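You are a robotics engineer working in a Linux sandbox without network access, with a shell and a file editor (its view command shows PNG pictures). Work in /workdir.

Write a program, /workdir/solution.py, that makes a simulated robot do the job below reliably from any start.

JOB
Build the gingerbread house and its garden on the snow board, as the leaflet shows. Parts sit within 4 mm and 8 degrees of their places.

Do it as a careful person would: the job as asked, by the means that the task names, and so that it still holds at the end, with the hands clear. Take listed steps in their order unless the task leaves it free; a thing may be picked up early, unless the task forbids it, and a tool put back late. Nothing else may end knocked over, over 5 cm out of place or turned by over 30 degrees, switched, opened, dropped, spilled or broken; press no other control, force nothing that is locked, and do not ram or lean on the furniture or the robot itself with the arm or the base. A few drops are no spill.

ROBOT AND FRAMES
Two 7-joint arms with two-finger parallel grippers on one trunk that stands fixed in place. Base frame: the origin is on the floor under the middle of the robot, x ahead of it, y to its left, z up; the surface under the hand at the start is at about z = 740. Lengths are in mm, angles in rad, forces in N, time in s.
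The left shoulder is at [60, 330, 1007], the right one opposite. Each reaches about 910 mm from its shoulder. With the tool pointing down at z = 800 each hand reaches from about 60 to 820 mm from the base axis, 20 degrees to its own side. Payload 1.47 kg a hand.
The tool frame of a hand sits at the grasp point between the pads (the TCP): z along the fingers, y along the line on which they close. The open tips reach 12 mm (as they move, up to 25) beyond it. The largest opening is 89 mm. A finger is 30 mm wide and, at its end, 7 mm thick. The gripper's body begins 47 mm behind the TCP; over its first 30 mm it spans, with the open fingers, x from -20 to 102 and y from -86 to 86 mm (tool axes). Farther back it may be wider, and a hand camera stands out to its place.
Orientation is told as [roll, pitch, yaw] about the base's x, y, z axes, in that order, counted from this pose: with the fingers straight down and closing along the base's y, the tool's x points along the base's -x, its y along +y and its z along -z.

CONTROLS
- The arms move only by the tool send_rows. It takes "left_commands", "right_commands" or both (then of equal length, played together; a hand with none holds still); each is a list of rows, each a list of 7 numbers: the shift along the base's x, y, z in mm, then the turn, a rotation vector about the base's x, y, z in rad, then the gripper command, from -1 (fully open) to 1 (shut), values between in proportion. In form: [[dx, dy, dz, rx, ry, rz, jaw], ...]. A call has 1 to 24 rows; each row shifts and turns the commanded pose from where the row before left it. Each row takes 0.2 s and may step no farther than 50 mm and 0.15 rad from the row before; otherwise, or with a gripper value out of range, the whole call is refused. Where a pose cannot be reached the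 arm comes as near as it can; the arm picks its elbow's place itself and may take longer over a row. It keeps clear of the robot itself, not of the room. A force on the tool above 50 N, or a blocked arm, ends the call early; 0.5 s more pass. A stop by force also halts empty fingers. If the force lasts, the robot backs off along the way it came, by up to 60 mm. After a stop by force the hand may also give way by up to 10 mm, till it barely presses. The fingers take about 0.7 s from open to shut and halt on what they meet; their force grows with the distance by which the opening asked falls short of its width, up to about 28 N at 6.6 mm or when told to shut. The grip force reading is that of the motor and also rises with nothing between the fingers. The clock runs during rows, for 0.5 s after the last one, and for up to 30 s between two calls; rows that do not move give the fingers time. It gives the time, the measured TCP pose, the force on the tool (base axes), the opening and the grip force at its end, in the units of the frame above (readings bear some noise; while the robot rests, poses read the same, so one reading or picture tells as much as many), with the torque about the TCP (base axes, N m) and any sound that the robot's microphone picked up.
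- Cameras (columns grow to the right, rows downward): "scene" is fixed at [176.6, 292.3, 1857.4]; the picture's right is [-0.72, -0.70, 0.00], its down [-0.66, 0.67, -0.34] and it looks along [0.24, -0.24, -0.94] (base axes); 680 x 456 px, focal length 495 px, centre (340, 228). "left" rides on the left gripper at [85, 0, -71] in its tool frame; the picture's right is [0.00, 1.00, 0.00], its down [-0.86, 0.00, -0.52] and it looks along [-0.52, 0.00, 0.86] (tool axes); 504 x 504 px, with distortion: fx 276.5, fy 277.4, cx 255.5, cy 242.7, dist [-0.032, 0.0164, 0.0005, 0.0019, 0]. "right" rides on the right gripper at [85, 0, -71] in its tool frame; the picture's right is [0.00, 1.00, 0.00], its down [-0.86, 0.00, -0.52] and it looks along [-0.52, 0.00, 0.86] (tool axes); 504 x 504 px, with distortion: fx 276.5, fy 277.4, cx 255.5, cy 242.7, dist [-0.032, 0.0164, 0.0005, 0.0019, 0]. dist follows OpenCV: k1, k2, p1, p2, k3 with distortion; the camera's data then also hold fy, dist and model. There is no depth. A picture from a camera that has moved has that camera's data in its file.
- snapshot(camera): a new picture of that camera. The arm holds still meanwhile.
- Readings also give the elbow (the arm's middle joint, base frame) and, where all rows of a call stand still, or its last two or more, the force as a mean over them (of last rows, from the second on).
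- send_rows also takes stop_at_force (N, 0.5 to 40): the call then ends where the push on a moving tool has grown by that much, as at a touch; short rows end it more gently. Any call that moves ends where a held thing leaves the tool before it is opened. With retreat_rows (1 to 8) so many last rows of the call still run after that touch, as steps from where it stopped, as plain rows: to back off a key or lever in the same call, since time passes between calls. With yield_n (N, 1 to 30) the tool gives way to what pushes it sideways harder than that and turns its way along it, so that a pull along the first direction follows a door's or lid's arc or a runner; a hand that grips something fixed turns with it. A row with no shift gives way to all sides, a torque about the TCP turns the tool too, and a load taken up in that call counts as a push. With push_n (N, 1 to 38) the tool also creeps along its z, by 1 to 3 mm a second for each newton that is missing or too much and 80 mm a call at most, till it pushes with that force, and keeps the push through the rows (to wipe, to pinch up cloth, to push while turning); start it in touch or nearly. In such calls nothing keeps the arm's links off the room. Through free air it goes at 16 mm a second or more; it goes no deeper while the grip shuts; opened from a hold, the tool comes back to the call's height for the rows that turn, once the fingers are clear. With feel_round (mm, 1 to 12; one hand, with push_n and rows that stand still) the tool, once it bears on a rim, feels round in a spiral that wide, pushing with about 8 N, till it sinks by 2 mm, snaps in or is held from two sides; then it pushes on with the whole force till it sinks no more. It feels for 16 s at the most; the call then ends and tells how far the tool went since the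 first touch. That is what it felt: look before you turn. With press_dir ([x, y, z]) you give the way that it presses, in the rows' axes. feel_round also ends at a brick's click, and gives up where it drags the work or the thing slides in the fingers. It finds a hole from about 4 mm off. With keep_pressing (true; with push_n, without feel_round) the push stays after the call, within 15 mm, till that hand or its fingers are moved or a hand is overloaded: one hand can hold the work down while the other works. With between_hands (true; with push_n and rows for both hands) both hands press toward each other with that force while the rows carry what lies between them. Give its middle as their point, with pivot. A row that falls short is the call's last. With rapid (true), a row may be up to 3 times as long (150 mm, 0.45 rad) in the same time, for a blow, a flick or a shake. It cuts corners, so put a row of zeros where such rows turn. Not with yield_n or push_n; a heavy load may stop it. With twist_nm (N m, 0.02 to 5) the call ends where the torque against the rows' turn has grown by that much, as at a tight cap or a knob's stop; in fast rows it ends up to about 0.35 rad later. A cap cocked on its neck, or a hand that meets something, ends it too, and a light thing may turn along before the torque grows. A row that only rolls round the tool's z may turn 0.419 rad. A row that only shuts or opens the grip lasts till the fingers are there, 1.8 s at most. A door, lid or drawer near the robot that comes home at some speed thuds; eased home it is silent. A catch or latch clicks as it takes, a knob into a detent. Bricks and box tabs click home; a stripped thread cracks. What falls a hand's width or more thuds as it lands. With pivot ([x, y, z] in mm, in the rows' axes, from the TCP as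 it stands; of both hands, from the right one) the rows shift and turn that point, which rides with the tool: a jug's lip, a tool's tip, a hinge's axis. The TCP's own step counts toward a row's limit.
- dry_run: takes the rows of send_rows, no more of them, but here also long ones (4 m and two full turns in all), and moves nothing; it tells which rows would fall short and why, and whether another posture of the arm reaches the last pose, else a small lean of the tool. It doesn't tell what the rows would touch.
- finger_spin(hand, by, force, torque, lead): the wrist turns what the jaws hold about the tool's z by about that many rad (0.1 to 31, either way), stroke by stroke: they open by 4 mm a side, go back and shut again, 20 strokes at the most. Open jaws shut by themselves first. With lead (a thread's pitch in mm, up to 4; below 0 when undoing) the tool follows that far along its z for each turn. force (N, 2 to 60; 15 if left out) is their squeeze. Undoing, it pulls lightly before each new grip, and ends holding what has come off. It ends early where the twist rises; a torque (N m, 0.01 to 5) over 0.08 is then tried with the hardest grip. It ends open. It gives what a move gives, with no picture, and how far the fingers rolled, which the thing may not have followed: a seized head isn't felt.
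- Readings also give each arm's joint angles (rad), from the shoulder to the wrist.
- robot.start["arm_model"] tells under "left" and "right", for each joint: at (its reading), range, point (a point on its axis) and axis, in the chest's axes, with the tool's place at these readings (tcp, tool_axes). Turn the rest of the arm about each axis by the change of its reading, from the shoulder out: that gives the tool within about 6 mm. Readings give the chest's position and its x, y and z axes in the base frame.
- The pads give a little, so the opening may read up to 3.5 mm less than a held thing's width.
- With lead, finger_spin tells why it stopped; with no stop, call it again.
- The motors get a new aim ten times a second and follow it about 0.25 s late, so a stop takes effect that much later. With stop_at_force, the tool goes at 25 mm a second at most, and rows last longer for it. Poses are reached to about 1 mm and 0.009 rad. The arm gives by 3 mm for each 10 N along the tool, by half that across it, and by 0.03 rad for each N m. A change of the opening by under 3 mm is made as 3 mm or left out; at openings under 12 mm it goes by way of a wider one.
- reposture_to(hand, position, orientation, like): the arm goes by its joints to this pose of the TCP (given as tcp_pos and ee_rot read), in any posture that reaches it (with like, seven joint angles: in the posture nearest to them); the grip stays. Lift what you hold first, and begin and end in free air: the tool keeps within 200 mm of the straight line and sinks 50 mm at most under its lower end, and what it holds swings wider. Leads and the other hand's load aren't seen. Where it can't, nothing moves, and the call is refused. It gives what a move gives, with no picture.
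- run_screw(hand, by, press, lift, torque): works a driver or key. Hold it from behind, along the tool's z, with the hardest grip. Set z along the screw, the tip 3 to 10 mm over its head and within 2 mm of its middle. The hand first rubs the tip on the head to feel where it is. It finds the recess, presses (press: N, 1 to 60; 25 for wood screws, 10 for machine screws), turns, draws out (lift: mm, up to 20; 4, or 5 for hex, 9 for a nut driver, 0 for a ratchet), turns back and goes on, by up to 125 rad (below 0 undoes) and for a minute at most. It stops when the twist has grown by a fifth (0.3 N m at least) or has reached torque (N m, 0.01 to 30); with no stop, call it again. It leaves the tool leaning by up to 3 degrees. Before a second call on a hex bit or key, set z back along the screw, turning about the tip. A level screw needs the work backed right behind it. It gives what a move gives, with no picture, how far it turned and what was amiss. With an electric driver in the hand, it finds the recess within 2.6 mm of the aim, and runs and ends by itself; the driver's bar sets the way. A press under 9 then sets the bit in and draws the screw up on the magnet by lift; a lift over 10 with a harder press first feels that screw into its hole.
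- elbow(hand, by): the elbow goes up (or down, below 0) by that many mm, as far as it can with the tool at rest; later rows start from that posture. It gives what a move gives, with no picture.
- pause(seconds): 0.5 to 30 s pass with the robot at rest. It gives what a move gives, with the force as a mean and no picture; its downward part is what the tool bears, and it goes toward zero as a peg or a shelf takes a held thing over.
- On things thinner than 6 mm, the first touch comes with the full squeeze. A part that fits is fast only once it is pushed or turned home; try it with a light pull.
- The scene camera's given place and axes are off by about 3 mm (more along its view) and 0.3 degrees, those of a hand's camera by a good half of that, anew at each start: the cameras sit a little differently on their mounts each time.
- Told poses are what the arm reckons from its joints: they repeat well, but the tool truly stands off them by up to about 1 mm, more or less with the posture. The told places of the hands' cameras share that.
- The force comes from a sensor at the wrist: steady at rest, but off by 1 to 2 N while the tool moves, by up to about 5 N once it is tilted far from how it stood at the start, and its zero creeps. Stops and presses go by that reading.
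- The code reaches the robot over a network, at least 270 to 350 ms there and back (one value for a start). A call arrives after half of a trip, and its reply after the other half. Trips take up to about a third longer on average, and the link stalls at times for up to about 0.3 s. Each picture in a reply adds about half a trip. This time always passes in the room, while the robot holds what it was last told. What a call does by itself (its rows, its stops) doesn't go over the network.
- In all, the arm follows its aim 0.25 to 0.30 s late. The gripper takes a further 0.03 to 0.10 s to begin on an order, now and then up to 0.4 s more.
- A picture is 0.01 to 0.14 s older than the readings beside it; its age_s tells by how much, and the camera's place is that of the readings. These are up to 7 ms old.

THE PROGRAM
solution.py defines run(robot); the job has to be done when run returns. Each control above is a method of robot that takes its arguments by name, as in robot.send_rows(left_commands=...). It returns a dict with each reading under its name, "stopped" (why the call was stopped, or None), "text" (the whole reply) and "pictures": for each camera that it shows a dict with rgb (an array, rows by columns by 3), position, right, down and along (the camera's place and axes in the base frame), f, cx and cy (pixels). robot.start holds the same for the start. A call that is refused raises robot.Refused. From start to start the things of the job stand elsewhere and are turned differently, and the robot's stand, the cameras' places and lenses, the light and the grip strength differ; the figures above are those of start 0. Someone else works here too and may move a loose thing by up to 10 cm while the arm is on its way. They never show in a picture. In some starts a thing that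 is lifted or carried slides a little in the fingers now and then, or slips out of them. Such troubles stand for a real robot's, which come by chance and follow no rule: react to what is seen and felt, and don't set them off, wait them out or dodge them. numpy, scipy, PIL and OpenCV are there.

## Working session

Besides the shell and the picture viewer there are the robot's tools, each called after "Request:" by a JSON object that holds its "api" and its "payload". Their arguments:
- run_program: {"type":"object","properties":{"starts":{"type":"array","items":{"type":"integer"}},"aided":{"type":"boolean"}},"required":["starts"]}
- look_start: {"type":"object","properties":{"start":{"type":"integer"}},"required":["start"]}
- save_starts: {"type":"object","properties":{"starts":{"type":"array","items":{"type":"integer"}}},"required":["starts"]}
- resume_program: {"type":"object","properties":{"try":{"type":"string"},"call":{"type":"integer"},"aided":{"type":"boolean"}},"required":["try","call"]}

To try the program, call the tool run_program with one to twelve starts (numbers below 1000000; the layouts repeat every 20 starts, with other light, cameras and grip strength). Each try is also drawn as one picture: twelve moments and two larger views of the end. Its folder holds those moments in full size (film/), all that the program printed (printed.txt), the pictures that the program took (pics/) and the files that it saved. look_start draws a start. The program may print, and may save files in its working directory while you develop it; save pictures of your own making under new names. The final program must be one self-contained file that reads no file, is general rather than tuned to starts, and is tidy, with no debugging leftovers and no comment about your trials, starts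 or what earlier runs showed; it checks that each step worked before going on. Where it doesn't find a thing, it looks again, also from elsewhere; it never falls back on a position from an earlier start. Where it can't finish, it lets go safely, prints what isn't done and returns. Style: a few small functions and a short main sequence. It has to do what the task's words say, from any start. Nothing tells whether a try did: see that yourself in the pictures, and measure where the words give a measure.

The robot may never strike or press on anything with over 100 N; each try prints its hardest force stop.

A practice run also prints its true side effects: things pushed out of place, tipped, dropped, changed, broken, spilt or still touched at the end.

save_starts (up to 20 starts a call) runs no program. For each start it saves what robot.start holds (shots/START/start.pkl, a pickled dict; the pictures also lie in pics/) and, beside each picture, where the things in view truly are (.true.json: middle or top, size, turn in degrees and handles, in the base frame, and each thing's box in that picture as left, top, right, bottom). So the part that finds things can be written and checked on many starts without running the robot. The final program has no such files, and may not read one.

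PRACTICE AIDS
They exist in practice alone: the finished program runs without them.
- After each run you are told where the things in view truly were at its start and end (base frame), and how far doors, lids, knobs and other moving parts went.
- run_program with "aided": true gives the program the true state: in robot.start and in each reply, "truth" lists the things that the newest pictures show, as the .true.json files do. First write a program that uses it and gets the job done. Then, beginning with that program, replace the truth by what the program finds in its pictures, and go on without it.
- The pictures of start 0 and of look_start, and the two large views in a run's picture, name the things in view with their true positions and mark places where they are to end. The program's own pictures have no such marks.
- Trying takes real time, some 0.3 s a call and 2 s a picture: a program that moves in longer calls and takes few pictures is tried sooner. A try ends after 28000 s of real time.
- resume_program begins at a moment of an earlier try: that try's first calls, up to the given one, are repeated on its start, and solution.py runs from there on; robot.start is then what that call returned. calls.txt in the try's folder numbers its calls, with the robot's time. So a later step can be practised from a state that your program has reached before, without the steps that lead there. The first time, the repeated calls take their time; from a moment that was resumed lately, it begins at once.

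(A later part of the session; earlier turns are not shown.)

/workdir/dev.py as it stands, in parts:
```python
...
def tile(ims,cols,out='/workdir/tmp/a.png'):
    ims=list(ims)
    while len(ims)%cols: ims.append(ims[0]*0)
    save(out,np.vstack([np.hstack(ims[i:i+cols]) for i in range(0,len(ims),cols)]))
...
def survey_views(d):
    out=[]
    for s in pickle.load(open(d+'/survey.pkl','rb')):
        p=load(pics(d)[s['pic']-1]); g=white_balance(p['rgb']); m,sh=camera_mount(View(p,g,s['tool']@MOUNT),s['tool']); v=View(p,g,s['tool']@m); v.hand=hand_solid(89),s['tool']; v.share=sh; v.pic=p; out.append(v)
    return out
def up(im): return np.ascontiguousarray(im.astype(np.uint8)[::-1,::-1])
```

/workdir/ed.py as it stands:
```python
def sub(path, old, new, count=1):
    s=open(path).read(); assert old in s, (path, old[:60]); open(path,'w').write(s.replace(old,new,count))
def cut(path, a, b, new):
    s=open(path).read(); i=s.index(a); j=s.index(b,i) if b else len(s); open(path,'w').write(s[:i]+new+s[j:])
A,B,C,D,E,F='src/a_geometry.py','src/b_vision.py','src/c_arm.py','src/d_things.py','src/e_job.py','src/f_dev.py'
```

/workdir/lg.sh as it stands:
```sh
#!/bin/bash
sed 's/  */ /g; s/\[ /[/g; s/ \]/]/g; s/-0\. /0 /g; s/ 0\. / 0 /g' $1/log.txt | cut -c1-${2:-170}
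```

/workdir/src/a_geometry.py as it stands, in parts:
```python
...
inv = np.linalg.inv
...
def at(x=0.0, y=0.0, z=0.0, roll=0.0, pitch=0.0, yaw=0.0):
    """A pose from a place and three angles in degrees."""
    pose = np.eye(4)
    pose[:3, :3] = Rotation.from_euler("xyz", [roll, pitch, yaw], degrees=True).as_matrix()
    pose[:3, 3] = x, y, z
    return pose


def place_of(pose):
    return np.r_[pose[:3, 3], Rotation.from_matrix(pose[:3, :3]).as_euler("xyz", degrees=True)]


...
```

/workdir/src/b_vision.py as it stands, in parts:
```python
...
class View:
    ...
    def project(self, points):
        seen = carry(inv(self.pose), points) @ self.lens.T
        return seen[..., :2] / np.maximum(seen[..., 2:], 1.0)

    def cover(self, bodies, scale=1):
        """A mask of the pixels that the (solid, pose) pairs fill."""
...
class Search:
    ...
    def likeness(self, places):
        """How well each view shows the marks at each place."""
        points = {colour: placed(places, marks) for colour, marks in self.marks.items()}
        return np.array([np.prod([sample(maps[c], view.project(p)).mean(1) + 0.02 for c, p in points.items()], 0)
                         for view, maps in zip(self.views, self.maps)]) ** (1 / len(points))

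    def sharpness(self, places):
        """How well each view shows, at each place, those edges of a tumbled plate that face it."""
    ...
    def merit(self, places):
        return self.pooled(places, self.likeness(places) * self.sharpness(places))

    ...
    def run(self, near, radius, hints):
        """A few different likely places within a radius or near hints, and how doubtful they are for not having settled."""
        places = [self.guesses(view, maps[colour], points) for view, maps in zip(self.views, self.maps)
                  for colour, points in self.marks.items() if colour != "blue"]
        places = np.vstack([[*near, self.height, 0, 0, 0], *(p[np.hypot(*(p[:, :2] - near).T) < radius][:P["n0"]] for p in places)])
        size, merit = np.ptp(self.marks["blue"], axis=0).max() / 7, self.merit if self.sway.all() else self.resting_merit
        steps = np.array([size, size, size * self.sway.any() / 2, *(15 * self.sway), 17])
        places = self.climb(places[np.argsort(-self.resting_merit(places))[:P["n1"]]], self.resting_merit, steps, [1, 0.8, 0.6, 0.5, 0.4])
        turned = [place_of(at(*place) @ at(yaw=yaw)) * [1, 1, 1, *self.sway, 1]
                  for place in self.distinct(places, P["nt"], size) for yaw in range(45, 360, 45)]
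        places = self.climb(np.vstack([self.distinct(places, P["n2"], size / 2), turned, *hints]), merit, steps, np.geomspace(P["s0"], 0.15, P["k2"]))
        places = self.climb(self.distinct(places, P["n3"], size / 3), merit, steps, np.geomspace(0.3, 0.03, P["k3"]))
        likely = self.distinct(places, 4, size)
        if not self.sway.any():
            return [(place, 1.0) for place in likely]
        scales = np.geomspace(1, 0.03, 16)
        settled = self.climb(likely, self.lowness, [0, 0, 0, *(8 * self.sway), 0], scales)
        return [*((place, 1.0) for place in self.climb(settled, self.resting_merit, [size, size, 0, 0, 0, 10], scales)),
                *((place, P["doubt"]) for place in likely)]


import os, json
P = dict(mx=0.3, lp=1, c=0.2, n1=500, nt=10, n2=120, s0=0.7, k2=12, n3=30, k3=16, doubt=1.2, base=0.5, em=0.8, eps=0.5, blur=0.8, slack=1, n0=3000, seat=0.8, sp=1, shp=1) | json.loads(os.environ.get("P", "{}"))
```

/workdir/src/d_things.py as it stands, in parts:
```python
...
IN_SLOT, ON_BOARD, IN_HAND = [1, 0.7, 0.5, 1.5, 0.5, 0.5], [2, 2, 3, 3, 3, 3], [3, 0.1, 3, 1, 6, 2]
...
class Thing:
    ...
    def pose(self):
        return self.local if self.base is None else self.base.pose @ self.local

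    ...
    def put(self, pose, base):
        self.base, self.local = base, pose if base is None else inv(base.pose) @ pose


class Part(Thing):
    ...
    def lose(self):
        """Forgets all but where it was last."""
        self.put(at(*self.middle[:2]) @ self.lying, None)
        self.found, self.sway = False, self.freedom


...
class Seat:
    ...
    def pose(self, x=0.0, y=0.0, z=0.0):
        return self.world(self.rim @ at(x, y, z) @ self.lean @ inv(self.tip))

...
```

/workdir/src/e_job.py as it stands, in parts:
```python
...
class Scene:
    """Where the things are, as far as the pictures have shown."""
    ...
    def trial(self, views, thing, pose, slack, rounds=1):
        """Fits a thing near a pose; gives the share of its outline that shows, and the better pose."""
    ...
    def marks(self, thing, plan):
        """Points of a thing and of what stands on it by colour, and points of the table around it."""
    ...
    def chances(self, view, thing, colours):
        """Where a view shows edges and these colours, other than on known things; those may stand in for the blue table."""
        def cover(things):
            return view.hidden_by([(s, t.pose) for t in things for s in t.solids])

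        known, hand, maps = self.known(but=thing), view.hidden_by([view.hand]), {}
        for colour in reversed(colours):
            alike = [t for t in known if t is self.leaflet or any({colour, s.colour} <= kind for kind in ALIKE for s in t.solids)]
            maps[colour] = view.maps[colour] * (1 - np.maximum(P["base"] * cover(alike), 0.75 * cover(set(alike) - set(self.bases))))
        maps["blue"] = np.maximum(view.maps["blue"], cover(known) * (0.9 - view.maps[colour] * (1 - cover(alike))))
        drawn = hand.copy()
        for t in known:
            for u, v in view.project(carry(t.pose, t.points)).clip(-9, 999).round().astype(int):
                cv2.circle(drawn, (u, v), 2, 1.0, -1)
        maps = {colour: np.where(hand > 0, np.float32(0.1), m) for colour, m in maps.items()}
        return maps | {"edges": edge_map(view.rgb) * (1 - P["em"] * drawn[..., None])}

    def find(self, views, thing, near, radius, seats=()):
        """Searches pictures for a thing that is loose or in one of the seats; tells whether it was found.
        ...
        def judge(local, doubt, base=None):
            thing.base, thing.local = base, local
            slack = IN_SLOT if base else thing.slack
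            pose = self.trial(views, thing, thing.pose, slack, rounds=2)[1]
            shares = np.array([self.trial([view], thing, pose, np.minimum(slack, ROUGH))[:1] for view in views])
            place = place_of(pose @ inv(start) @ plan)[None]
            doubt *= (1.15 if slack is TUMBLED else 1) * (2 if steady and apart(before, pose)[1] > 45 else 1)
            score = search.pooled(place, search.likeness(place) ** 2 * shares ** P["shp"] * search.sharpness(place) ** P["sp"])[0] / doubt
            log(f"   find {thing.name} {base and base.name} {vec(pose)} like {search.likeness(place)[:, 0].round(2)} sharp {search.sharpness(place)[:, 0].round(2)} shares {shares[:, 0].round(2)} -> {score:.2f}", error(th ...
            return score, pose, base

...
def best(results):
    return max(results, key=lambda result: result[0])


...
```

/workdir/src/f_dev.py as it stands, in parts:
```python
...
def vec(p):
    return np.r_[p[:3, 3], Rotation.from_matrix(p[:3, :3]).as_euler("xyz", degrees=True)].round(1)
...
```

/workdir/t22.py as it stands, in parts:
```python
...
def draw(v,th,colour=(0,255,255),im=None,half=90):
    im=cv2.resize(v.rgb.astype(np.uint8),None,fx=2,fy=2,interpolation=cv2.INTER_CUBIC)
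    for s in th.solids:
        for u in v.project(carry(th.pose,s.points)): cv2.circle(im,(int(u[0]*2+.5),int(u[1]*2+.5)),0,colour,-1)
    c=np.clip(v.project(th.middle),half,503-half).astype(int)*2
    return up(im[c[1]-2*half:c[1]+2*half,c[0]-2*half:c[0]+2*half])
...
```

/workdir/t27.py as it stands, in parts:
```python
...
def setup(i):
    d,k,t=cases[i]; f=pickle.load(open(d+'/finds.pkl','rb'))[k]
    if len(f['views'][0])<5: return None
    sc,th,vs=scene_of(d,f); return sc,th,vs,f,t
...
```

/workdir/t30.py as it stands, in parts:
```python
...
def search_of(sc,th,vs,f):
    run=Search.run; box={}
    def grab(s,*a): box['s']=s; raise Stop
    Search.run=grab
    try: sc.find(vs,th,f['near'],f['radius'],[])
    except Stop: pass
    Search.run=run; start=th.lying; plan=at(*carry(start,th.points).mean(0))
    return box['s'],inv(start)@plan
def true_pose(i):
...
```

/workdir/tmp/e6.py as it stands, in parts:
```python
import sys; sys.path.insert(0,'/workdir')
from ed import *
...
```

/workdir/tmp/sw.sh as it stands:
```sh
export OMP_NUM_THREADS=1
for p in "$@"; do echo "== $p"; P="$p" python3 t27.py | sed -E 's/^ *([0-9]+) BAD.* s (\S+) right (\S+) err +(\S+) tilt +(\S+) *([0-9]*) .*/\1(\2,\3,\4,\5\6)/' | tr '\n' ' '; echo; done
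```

```bash
cd /workdir && export OMP_NUM_THREADS=1; cat > tmp/x.py <<'EOF'
import sys; sys.path.insert(0,'/workdir')
from t22 import *
dev.log=lambda *a,level=1: print(*a) if 'yellow' in a[0] else None
vs=survey_views('runs/012_start106'); sc=Scene()
for th in sc.things:
    if not th.found: sc.find(vs,th,(520,0),650)
v=vs[0]; c=v.project(np.array([646,-491,755])).astype(int); print(c); sl=np.s_[c[1]-35:c[1]+35,c[0]-35:c[0]+35]
m=sc.chances(v,sc.parts[15],sc.marks(sc.parts[15],at()))
ims=[v.rgb[sl]]+[np.dstack([m[k][sl]*255]*3) for k in ('yellow','white','blue')]
tile([cv2.resize(up(i),(350,350),interpolation=cv2.INTER_NEAREST) for i in ims],4)
EOF
python3 tmp/x.py | sed 's/  */ /g; s/\[ /[/g; s/ \]/]/g'
```

```text
 find yellow lollipop None [642.6 -505.9 750.1 0. 79.7 -130.9] like [0.45 0.02] sharp [1.] shares [0.68 0.] -> 0.13 true: -
 find yellow lollipop None [645.5 -509.8 750.6 180. 75.4 75.8] like [0.25 0.02] sharp [1.] shares [0.78 0.] -> 0.05 true: -
 find yellow lollipop None [641.6 -504.2 750.2 0. 81.4 -133.7] like [0.43 0.02] sharp [1.] shares [0.71 0.] -> 0.13 true: -
 find yellow lollipop None [640.7 -502. 750.6 180. 72.9 69.6] like [0.43 0.02] sharp [1.] shares [0.5 0.] -> 0.09 true: -
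 find yellow lollipop None [638.4 -502.1 761.8 -0. 62.8 -145.1] like [0.28 0.02] sharp [1.] shares [0.84 0.] -> 0.05 true: -
 find yellow lollipop None [642.9 -507.2 750.6 180. 73.1 74.6] like [0.34 0.02] sharp [1.] shares [0.53 0.] -> 0.05 true: -
 find yellow lollipop None [625. -488.1 780.4 -0. 61.4 -147.5] like [0.29 0.02] sharp [1.] shares [0.87 0.] -> 0.06 true: -
 find yellow lollipop None [631.2 -494.5 771.1 -0. 75. -131.8] like [0.3 0.02] sharp [1.] shares [0.83 0.] -> 0.06 true: -
 find yellow lollipop None [646.8 -512. 750.1 -0. 79.7 -40.4] like [0.24 0.02] sharp [1.] shares [0.61 0.] -> 0.03 true: -
 find yellow lollipop None [647.2 -510.2 750.1 0. 79.7 48.] like [0.14 0.02] sharp [1.] shares [0.14 0.] -> 0.00 true: -
 find yellow lollipop None [647.6 -512.4 750.1 0. 79.7 139.5] like [0.17 0.02] sharp [1.] shares [0.57 0.] -> 0.02 true: -
 found yellow lollipop None [642.6 -505.9 750.1 0. 79.7 -130.9] 0.13 true: -
[143 286]
```

View /workdir/tmp/a.png

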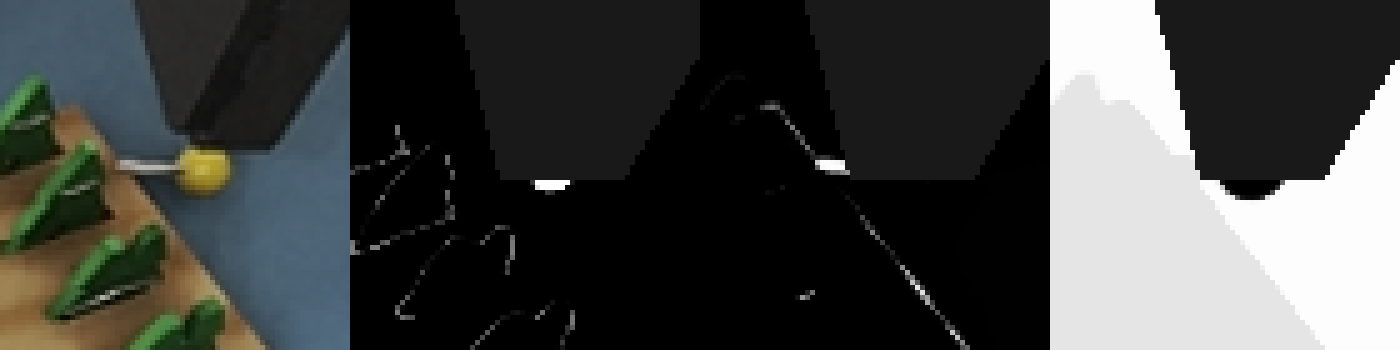

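```bash
cd /workdir && export OMP_NUM_THREADS=1; cat > tmp/x.py <<'EOF'
import sys; sys.path.insert(0,'/workdir')
from t30 import *
dev.log=lambda *a,level=1: print(*a) if level==1 else None
ims=[]
for i in (22,):
    sc,th,vs,f,t=setup(i)
    for p in sc.parts[1:4]:
        res=[sc.trial(vs,p,p.pose@at(roll=r),IN_SLOT) for r in (0,-6,6)]
        print(p.name,[(round(s,2),vec(inv(p.pose)@q)[3]) for s,q in res]); p.put(best(res)[1],p.base)
    for seed in range(3):
        P['seed']=seed; th.lose(); sc.find(vs,th,f['near'],f['radius'],[(sc.board,th.goals[0]),th.home])
    th.put(true_pose(i)[1],None); s,M=search_of(sc,Scene().parts[0] if 0 else th,vs,f); th.put(true_pose(i)[1],None)
    pl=place_of(th.pose@M)[None]; print(s.likeness(pl).T,s.sharpness(pl).T,s.merit(pl))
    for v,m in zip(vs,s.maps):
        c=np.clip(v.project(th.middle),90,413).astype(int); sl=np.s_[c[1]-90:c[1]+90,c[0]-90:c[0]+90]
        ims+=[draw(v,th),cv2.resize(up(np.dstack([m['ginger'][sl]*255]*2+[m['blue'][sl]*255])),(360,360))]
tile(ims,4)
EOF
python3 tmp/x.py | sed 's/  */ /g; s/\[ /[/g; s/ \]/]/g; s/np.float64//g'
```

```text
gable [((0.64), (4.2)), ((0.3), (-6.4)), ((0.72), (5.9))]
side wall [((0.73), (-0.6)), ((0.6), (-2.4)), ((0.25), (3.3))]
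side wall [((0.84), (-0.5)), ((0.82), (-1.8)), ((0.75), (1.2))]
 found gable None [638. 385.6 794. 97.4 79.1 21.3] 0.19 true: [-32.4 -12.4 -7.] yaw 82 tilt 21/91
 found gable None [642.9 343. 856.8 169.4 43.4 95.9] 0.14 true: [9.4 -17. -30.7] yaw 7 tilt 21/136
 found gable None [637.5 385.5 797.5 97.3 79. 21.3] 0.19 true: [-28.9 -12.7 -6.9] yaw 82 tilt 21/91
[[0.37 0.54 0.64]] [[0.47 0.75 0.84]] [0.42]
```

View /workdir/tmp/a.png

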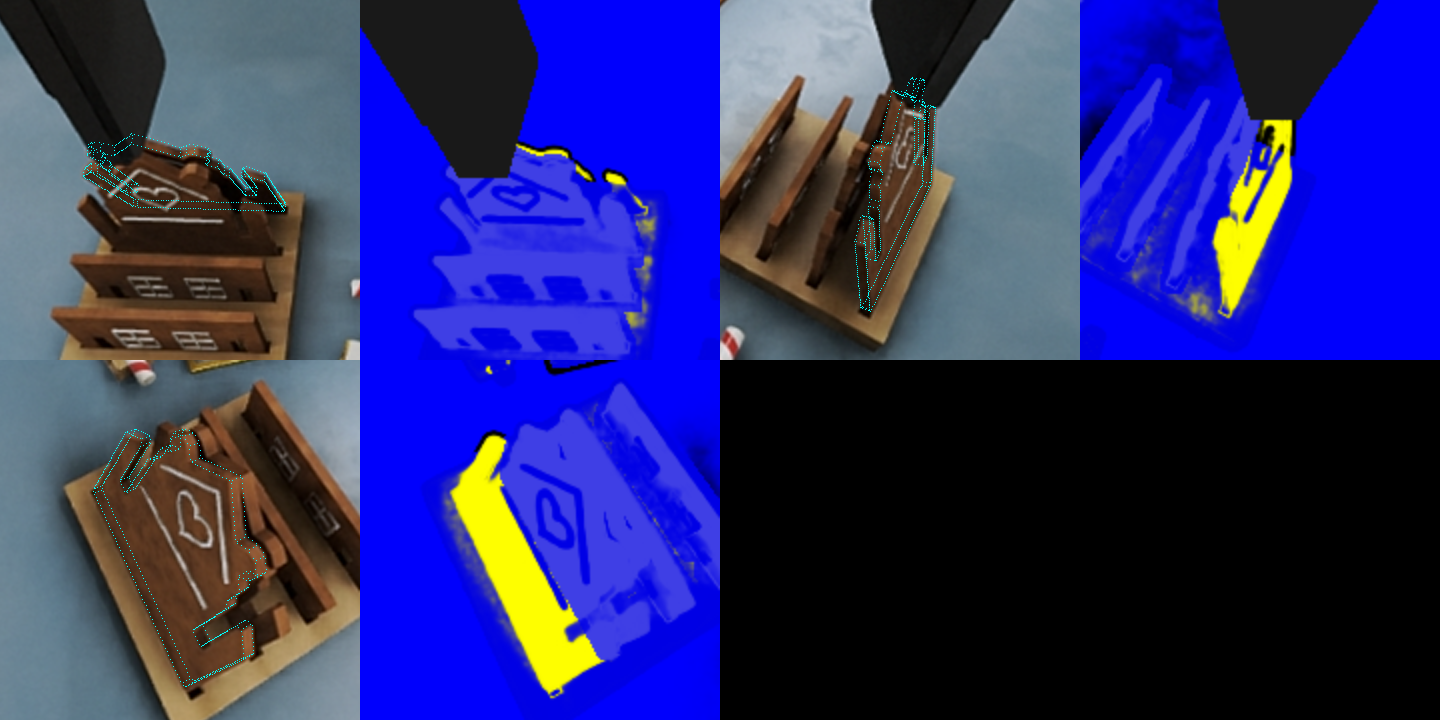

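```bash
cd /workdir && export OMP_NUM_THREADS=1; cat > tmp/e7.py <<'EOF'
import sys; sys.path.insert(0,'/workdir')
from ed import *
sub(E,'''(1 - np.maximum(P["base"] * cover(alike), 0.75 * cover(set(alike) - set(self.bases))))''','''(1 - (P["base"] if all(thing.sway) else 0.75) * cover(alike))''')
sub(E,'''            score = search''','''            doubt *= 1 + bool(seats) * P["far"] * np.hypot(*(place[0, :2] - near)) / radius
            score = search''')
sub(B,'slack=1,','slack=1, far=0.5,')
EOF
python3 tmp/e7.py; bash tmp/sw.sh '{"seed":1}' '{"seed":2,"base":0.35}' '{"seed":3,"base":0.35,"c":0.1,"em":1}' '{"seed":4,"c":0.1,"em":0.6}'
```

```text
== {"seed":1}
1(0.25,0.00,9.5,105/90) 8(0.24,0.23,6.8,3/0) 21(0.24,0.22,6.4,0/6) 22(0.14,0.00,216.0,90/21) 24(0.32,0.00,0.5,73/67) 44 of 49 scores [0.17, 0.17, 0.21, 0.22, 0.23, 0.23, 0.23, 0.25] time 4.6 
== {"seed":2,"base":0.35}
21(0.24,0.23,6.4,0/6) 22(0.12,0.00,216.0,90/21) 32(0.29,0.00,6.3,19/18) 37(0.45,0.38,7.1,49/42) 48(0.31,0.31,10.9,96/73) 44 of 49 scores [0.21, 0.22, 0.23, 0.23, 0.23, 0.23, 0.24, 0.25] time 4.5 
== {"seed":3,"base":0.35,"c":0.1,"em":1}
8(0.22,0.22,6.7,3/0) 21(0.22,0.22,6.4,0/6) 22(0.12,0.00,216.0,90/21) 32(0.28,0.00,6.4,19/18) 37(0.42,0.36,7.2,49/42) 44 of 49 scores [0.18, 0.2, 0.2, 0.21, 0.21, 0.23, 0.23, 0.23] time 4.5 
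== {"seed":4,"c":0.1,"em":0.6}
21(0.24,0.00,6.4,0/6) 22(0.11,0.00,216.0,90/21) 30(0.92,0.91,6.5,89/90) 37(0.46,0.38,7.1,49/42) 43(0.16,0.16,30.7,90/0) 44(0.18,0.18,5.9,5/13) 58(0.19,0.15,125.9,110/0) 42 of 49 scores [0.2, 0.23, 0.24, 0.24, 0.24, 0.24, 0.25, 0.27] time 4.5 
```

```bash
cd /workdir && export OMP_NUM_THREADS=1; sed -i 's/likely = self.distinct(places, 4, size)/likely = self.distinct(places, 8 if self.sway.all() else 4, size)/; s/base=0.5/base=0.45/; s/seat=0.8/seat=0.85/' src/b_vision.py;  bash tmp/sw.sh '{"seed":1}' '{"seed":2,"n3":50}' '{"seed":3,"n3":50,"c":0.1,"em":0.9}'
```

```text
== {"seed":1}
8(0.23,0.22,7.0,3/0) 21(0.22,0.00,6.4,0/6) 22(0.12,0.00,216.0,90/21) 24(0.32,0.23,0.5,73/67) 37(0.44,0.38,6.9,49/42) 48(0.26,0.00,9.6,95/73) 43 of 49 scores [0.17, 0.18, 0.22, 0.23, 0.23, 0.24, 0.26, 0.27] time 5.3 
== {"seed":2,"n3":50}
3(0.56,0.00,3.0,97/90) 21(0.22,0.00,6.4,0/6) 22(0.13,0.00,216.0,90/21) 37(0.42,0.37,7.1,49/42) 58(0.20,0.18,115.4,111/0) 44 of 49 scores [0.17, 0.22, 0.22, 0.23, 0.23, 0.24, 0.25, 0.26] time 5.6 
== {"seed":3,"n3":50,"c":0.1,"em":0.9}
21(0.21,0.00,6.4,0/6) 22(0.12,0.11,216.0,90/21) 30(0.91,0.89,7.8,91/90) 37(0.41,0.37,7.0,49/42) 43(0.16,0.16,30.7,90/0) 58(0.21,0.16,114.8,101/0) 43 of 49 scores [0.18, 0.21, 0.21, 0.22, 0.23, 0.24, 0.24, 0.25] time 5.5 
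```

```bash
cd /workdir && sed -i 's/likely = self.distinct(places, 8 if self.sway.all() else 4, size)/likely = self.distinct(places, 5, size)/' src/b_vision.py; ./lg.sh runs/022_start126 260 | sed -n '/^\[1355.9/,/^\[1448/p' | head -20; echo; ./lg.sh runs/022_start127 170 | sed -n '/^\[1134.1/,/^\[1210/p'; echo;  ./lg.sh runs/022_start127 170 | sed -n '/^\[1334.5/,/^\[1457/p' | head -30
```

```text
[1355.9 c681 p98] fit snow board d [0.1 0.1 -0.2 0 -0.1 0.] share 1.00 n 705 
[1355.9 c681 p98] fit lower tree d [0.1 -1.1 1.2 -0.6 0.4 -0.5] share 0.83 n 112 true: [1.4 -0.1 -0.5] yaw 0 tilt 0/1
[1355.9 c681 p98] == lower tree
[1355.9 c681 p98] plan lower tree: right cost 0.35 grip 9 goal [113. -22. -12. 0 0. 0.]
[1369.7 c687 p99] fit garden rack d [2.1 0.6 -0.3 -0.1 -0.1 -0.2] share 0.69 n 402 
[1369.7 c687 p99] fit garden rack d [2.5 0.6 0 0 -0.1 -0.2] share 0.71 n 402 
[1369.7 c687 p99] fit lower tree d [-0.2 -0.1 0.1 0.3 0 0.] share 0.71 n 62 true: [-1.8 -0.6 -0.9] yaw 0 tilt 0/0
[1379.1 c692 p99] grip 0.8 width 6.5 force 25.1
[1389.9 c696 p99] TEXT ['right hand out of reach, approached as far as the arm can: row 9 (row 9: joint 1 at its end (1 is at the shoulder); short by 15.0 mm and 0.087 rad)']
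[1389.9 c696 p99] FAIL transfer the right arm fell short by 160 mm and 17 degrees 24.9 6.5
[1391.8 c697 p99] FAIL the right arm fell short by 6 mm and 1 degrees true: [-152.6 28.2 -269.5] yaw 14 tilt 0/14
[1416.7 c703 p99] == lower tree
[1448.6 c721 p102] fit snow board d [-1.2 1.3 -0.1 0 -0.1 -0.] share 0.94 n 1467 

[1134.1 c527 p64] fit garden rack d [-0.8 -1.6 0.3 0 0. -0.1] share 0.64 n 404 
[1134.1 c527 p64] found lower tree garden rack [430.9 -332.8 746.2 -2.7 -0.1 -89.8] 0.30 true: [5.3 0.4 7.3] yaw -0 tilt 21/3
[1134.1 c527 p64] == lower tree
[1134.1 c527 p64] plan lower tree: right cost 0.90 grip 3 goal [113. -22. -12. 0 0. 180.]
[1151.5 c533 p65] fit garden rack d [-0.7 1. 0 0.1 0.1 -0.1] share 0.50 n 344 
[1151.5 c533 p65] fit garden rack d [-3.5 0.9 0.6 0.1 -0.1 -1.3] share 0.49 n 344 
[1151.5 c533 p65] fit lower tree d [0 0.1 0 0.6 0 -0.2] share 0.84 n 61 true: [9.2 1.2 6.7] yaw 1 tilt 21/2
[1161.0 c538 p65] grip 0.8 width 5.9 force 12.9
[1173.8 c544 p66] fit snow board d [-0.2 0.3 -0.2 0.1 0 -0.] share 0.84 n 1359 
[1173.8 c544 p66] hand lower tree pinch 12.1 width 5.9 true: [9.8 -0.8 5.7] yaw 0 tilt 29/7
[1187.5 c548 p66] touch (0, -8) at [0.2 -8.5 -1.6] F [-0.3 0.8 0.8]
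[1188.9 c550 p67] fit snow board d [0.5 -0.4 0.3 0 -0.1 0.1] share 0.79 n 865 
[1188.9 c550 p67] gauge [-0.3 -8.2 -1.9] true: [9.9 -0.3 6.6] yaw 1 tilt 29/8
[1195.9 c552 p67] touch [0. 0.] at [-0.5 0.5 -3.9] F [0.1 0.6 0.7]
[1199.4 c553 p67] slide [7.3 0.3 -4.2] F [-0.1 0.9 0.2]
[1201.3 c554 p67] upright [-4.9 0.1 7.3 0.2 -0.2 -0.1] F [-0.1 0.7 0.3]
[1203.0 c555 p67] push [-5. 0.1 2.7 0.3 -0.2 0.1] F [-0.2 0.7 0.4]
[1204.3 c556 p67] push [-4.9 -0.1 2.7 0.2 -0.3 0.] F [-0.1 0.8 0.2]
[1210.3 c561 p68] fit snow board d [-0.5 0 -0.5 0.1 0 0.1] share 0.80 n 1204 

[1334.5 c625 p76] fit garden rack d [0.9 -1.6 0.1 0 -0.1 0.2] share 0.72 n 323 
[1334.5 c625 p76] found upper tree None [510. -337.3 759.7 90. 0 -93.] 0.61 true: [-0.6 1.3 -2.9] yaw -2 tilt 90/90
[1334.5 c625 p76] == upper tree
[1334.5 c625 p76] plan upper tree: right cost 3.39 grip 18 goal [113. -22. 1. 0 0. -90.]
[1348.1 c631 p77] fit upper tree d [0.6 0.1 -2.6 0 -0.1 0.] share 0.74 n 231 true: [-1.2 1.2 -0.3] yaw -2 tilt 90/90
[1357.4 c636 p77] grip 0.8 width 30.3 force 9.2
[1360.0 c638 p77] grip 1.5 width 30.3 force 9.9
[1362.6 c640 p77] grip 2.2 width 30.3 force 12.1
[1374.6 c646 p78] fit snow board d [1. -0.6 -0.8 0 -0.2 -0.1] share 0.79 n 1313 
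[1374.6 c646 p78] hand upper tree pinch 12.4 width 30.3 true: [-0.5 0.7 0.7] yaw -1 tilt 1/0
[1380.6 c650 p79] fit snow board d [-0.1 0.1 -0.1 0 -0.1 -0.] share 0.84 n 1031 
[1390.1 c653 p79] touch [0. 0.] at [-0.1 -0.2 -0.5] F [-0.2 0.6 0.3]
[1390.1 c653 p79] aim [0. 0.] at [-0.1 -0.2 -0.5] true: [-0.4 1.4 13.] yaw -1 tilt 1/0
[1393.1 c654 p79] push [-1.2 0.4 27.9 -0.2 0.1 0.3] F [-0.4 -0.2 1.7]
[1394.7 c655 p79] push [-2.1 0.1 26.3 -0.5 0.1 0.3] F [-0.5 0 1.6]
[1396.4 c656 p79] push [-3.6 1.3 23.6 -0.7 0.1 0.3] F [-0.5 -0.6 2.3]
[1399.8 c658 p79] aim [-1.5 -1.75] at [-3. -0.3 -15.9] true: [2.7 1.1 28.4] yaw -0 tilt 1/0
[1401.3 c659 p79] push [-2.6 -0.2 24.7 -0.5 -0.2 0.3] F [-0.5 0.8 0.8]
[1402.7 c660 p79] push [-3.9 0.9 23.9 -0.5 -0.1 0.2] F [-0.1 -0.3 1.4]
[1406.9 c662 p79] aim [1.5 2.] at [2. 1.5 -16.1] true: [-2.4 -0.9 28.6] yaw -0 tilt 1/0
[1408.7 c663 p79] push [0.4 2.5 22. -0.3 -0.1 0.2] F [-0.4 -0.4 1.8]
[1412.5 c664 p79] push [-0.8 4. 1.6 -0.4 0 0.1] F [-0.1 -1.2 2.7]
[1414.2 c665 p79] push [-1.3 3.7 -3.1 -0.5 0 0.2] F [0.1 -1.6 5.8]
[1420.2 c670 p80] fit snow board d [0. -0.1 -0.1 0 0 -0.] share 0.80 n 1205 
[1420.2 c670 p80] fit upper tree d [0. -0.1 0.6 0.1 -0.8 -0.] share 0.11 n 74 true: [-0.8 6. 17.] yaw 1 tilt 114/1
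[1420.2 c670 p80] == upper tree
[1457.5 c689 p83] fit snow board d [0 -2.1 0.8 -0.3 0.2 0.1] share 0.86 n 1338 
```

```bash
cd /workdir && ls && wc -l src/*.py
```

```text
base.py
cm.py
dev.py
ed.py
ev.py
geo.py
kin.py
known.json
lg.sh
m1.py
m2.py
m3.py
m4.py
make.py
mv.py
old
pics
runs
rv.py
sheet.py
shots
sm.sh
solution.py
src
st.py
st2.py
st3.py
st4.py
st5.py
st6.py
start0
survey.py
t1.py
t10.py
t11.py
t12.py
t13.py
t14.py
t15.py
t16.py
t17.py
t18.py
t19.py
t2.py
t20.py
t21.py
t22.py
t23.py
t24.py
t25.py
t26.py
t27.py
t28.py
t29.py
t3.py
t30.py
t4.py
t5.py
t6.py
t7.py
t8.py
t9.py
tmp
  185 src/a_geometry.py
  320 src/b_vision.py
  177 src/c_arm.py
  205 src/d_things.py
  540 src/e_job.py
   83 src/f_dev.py
 1510 total
```

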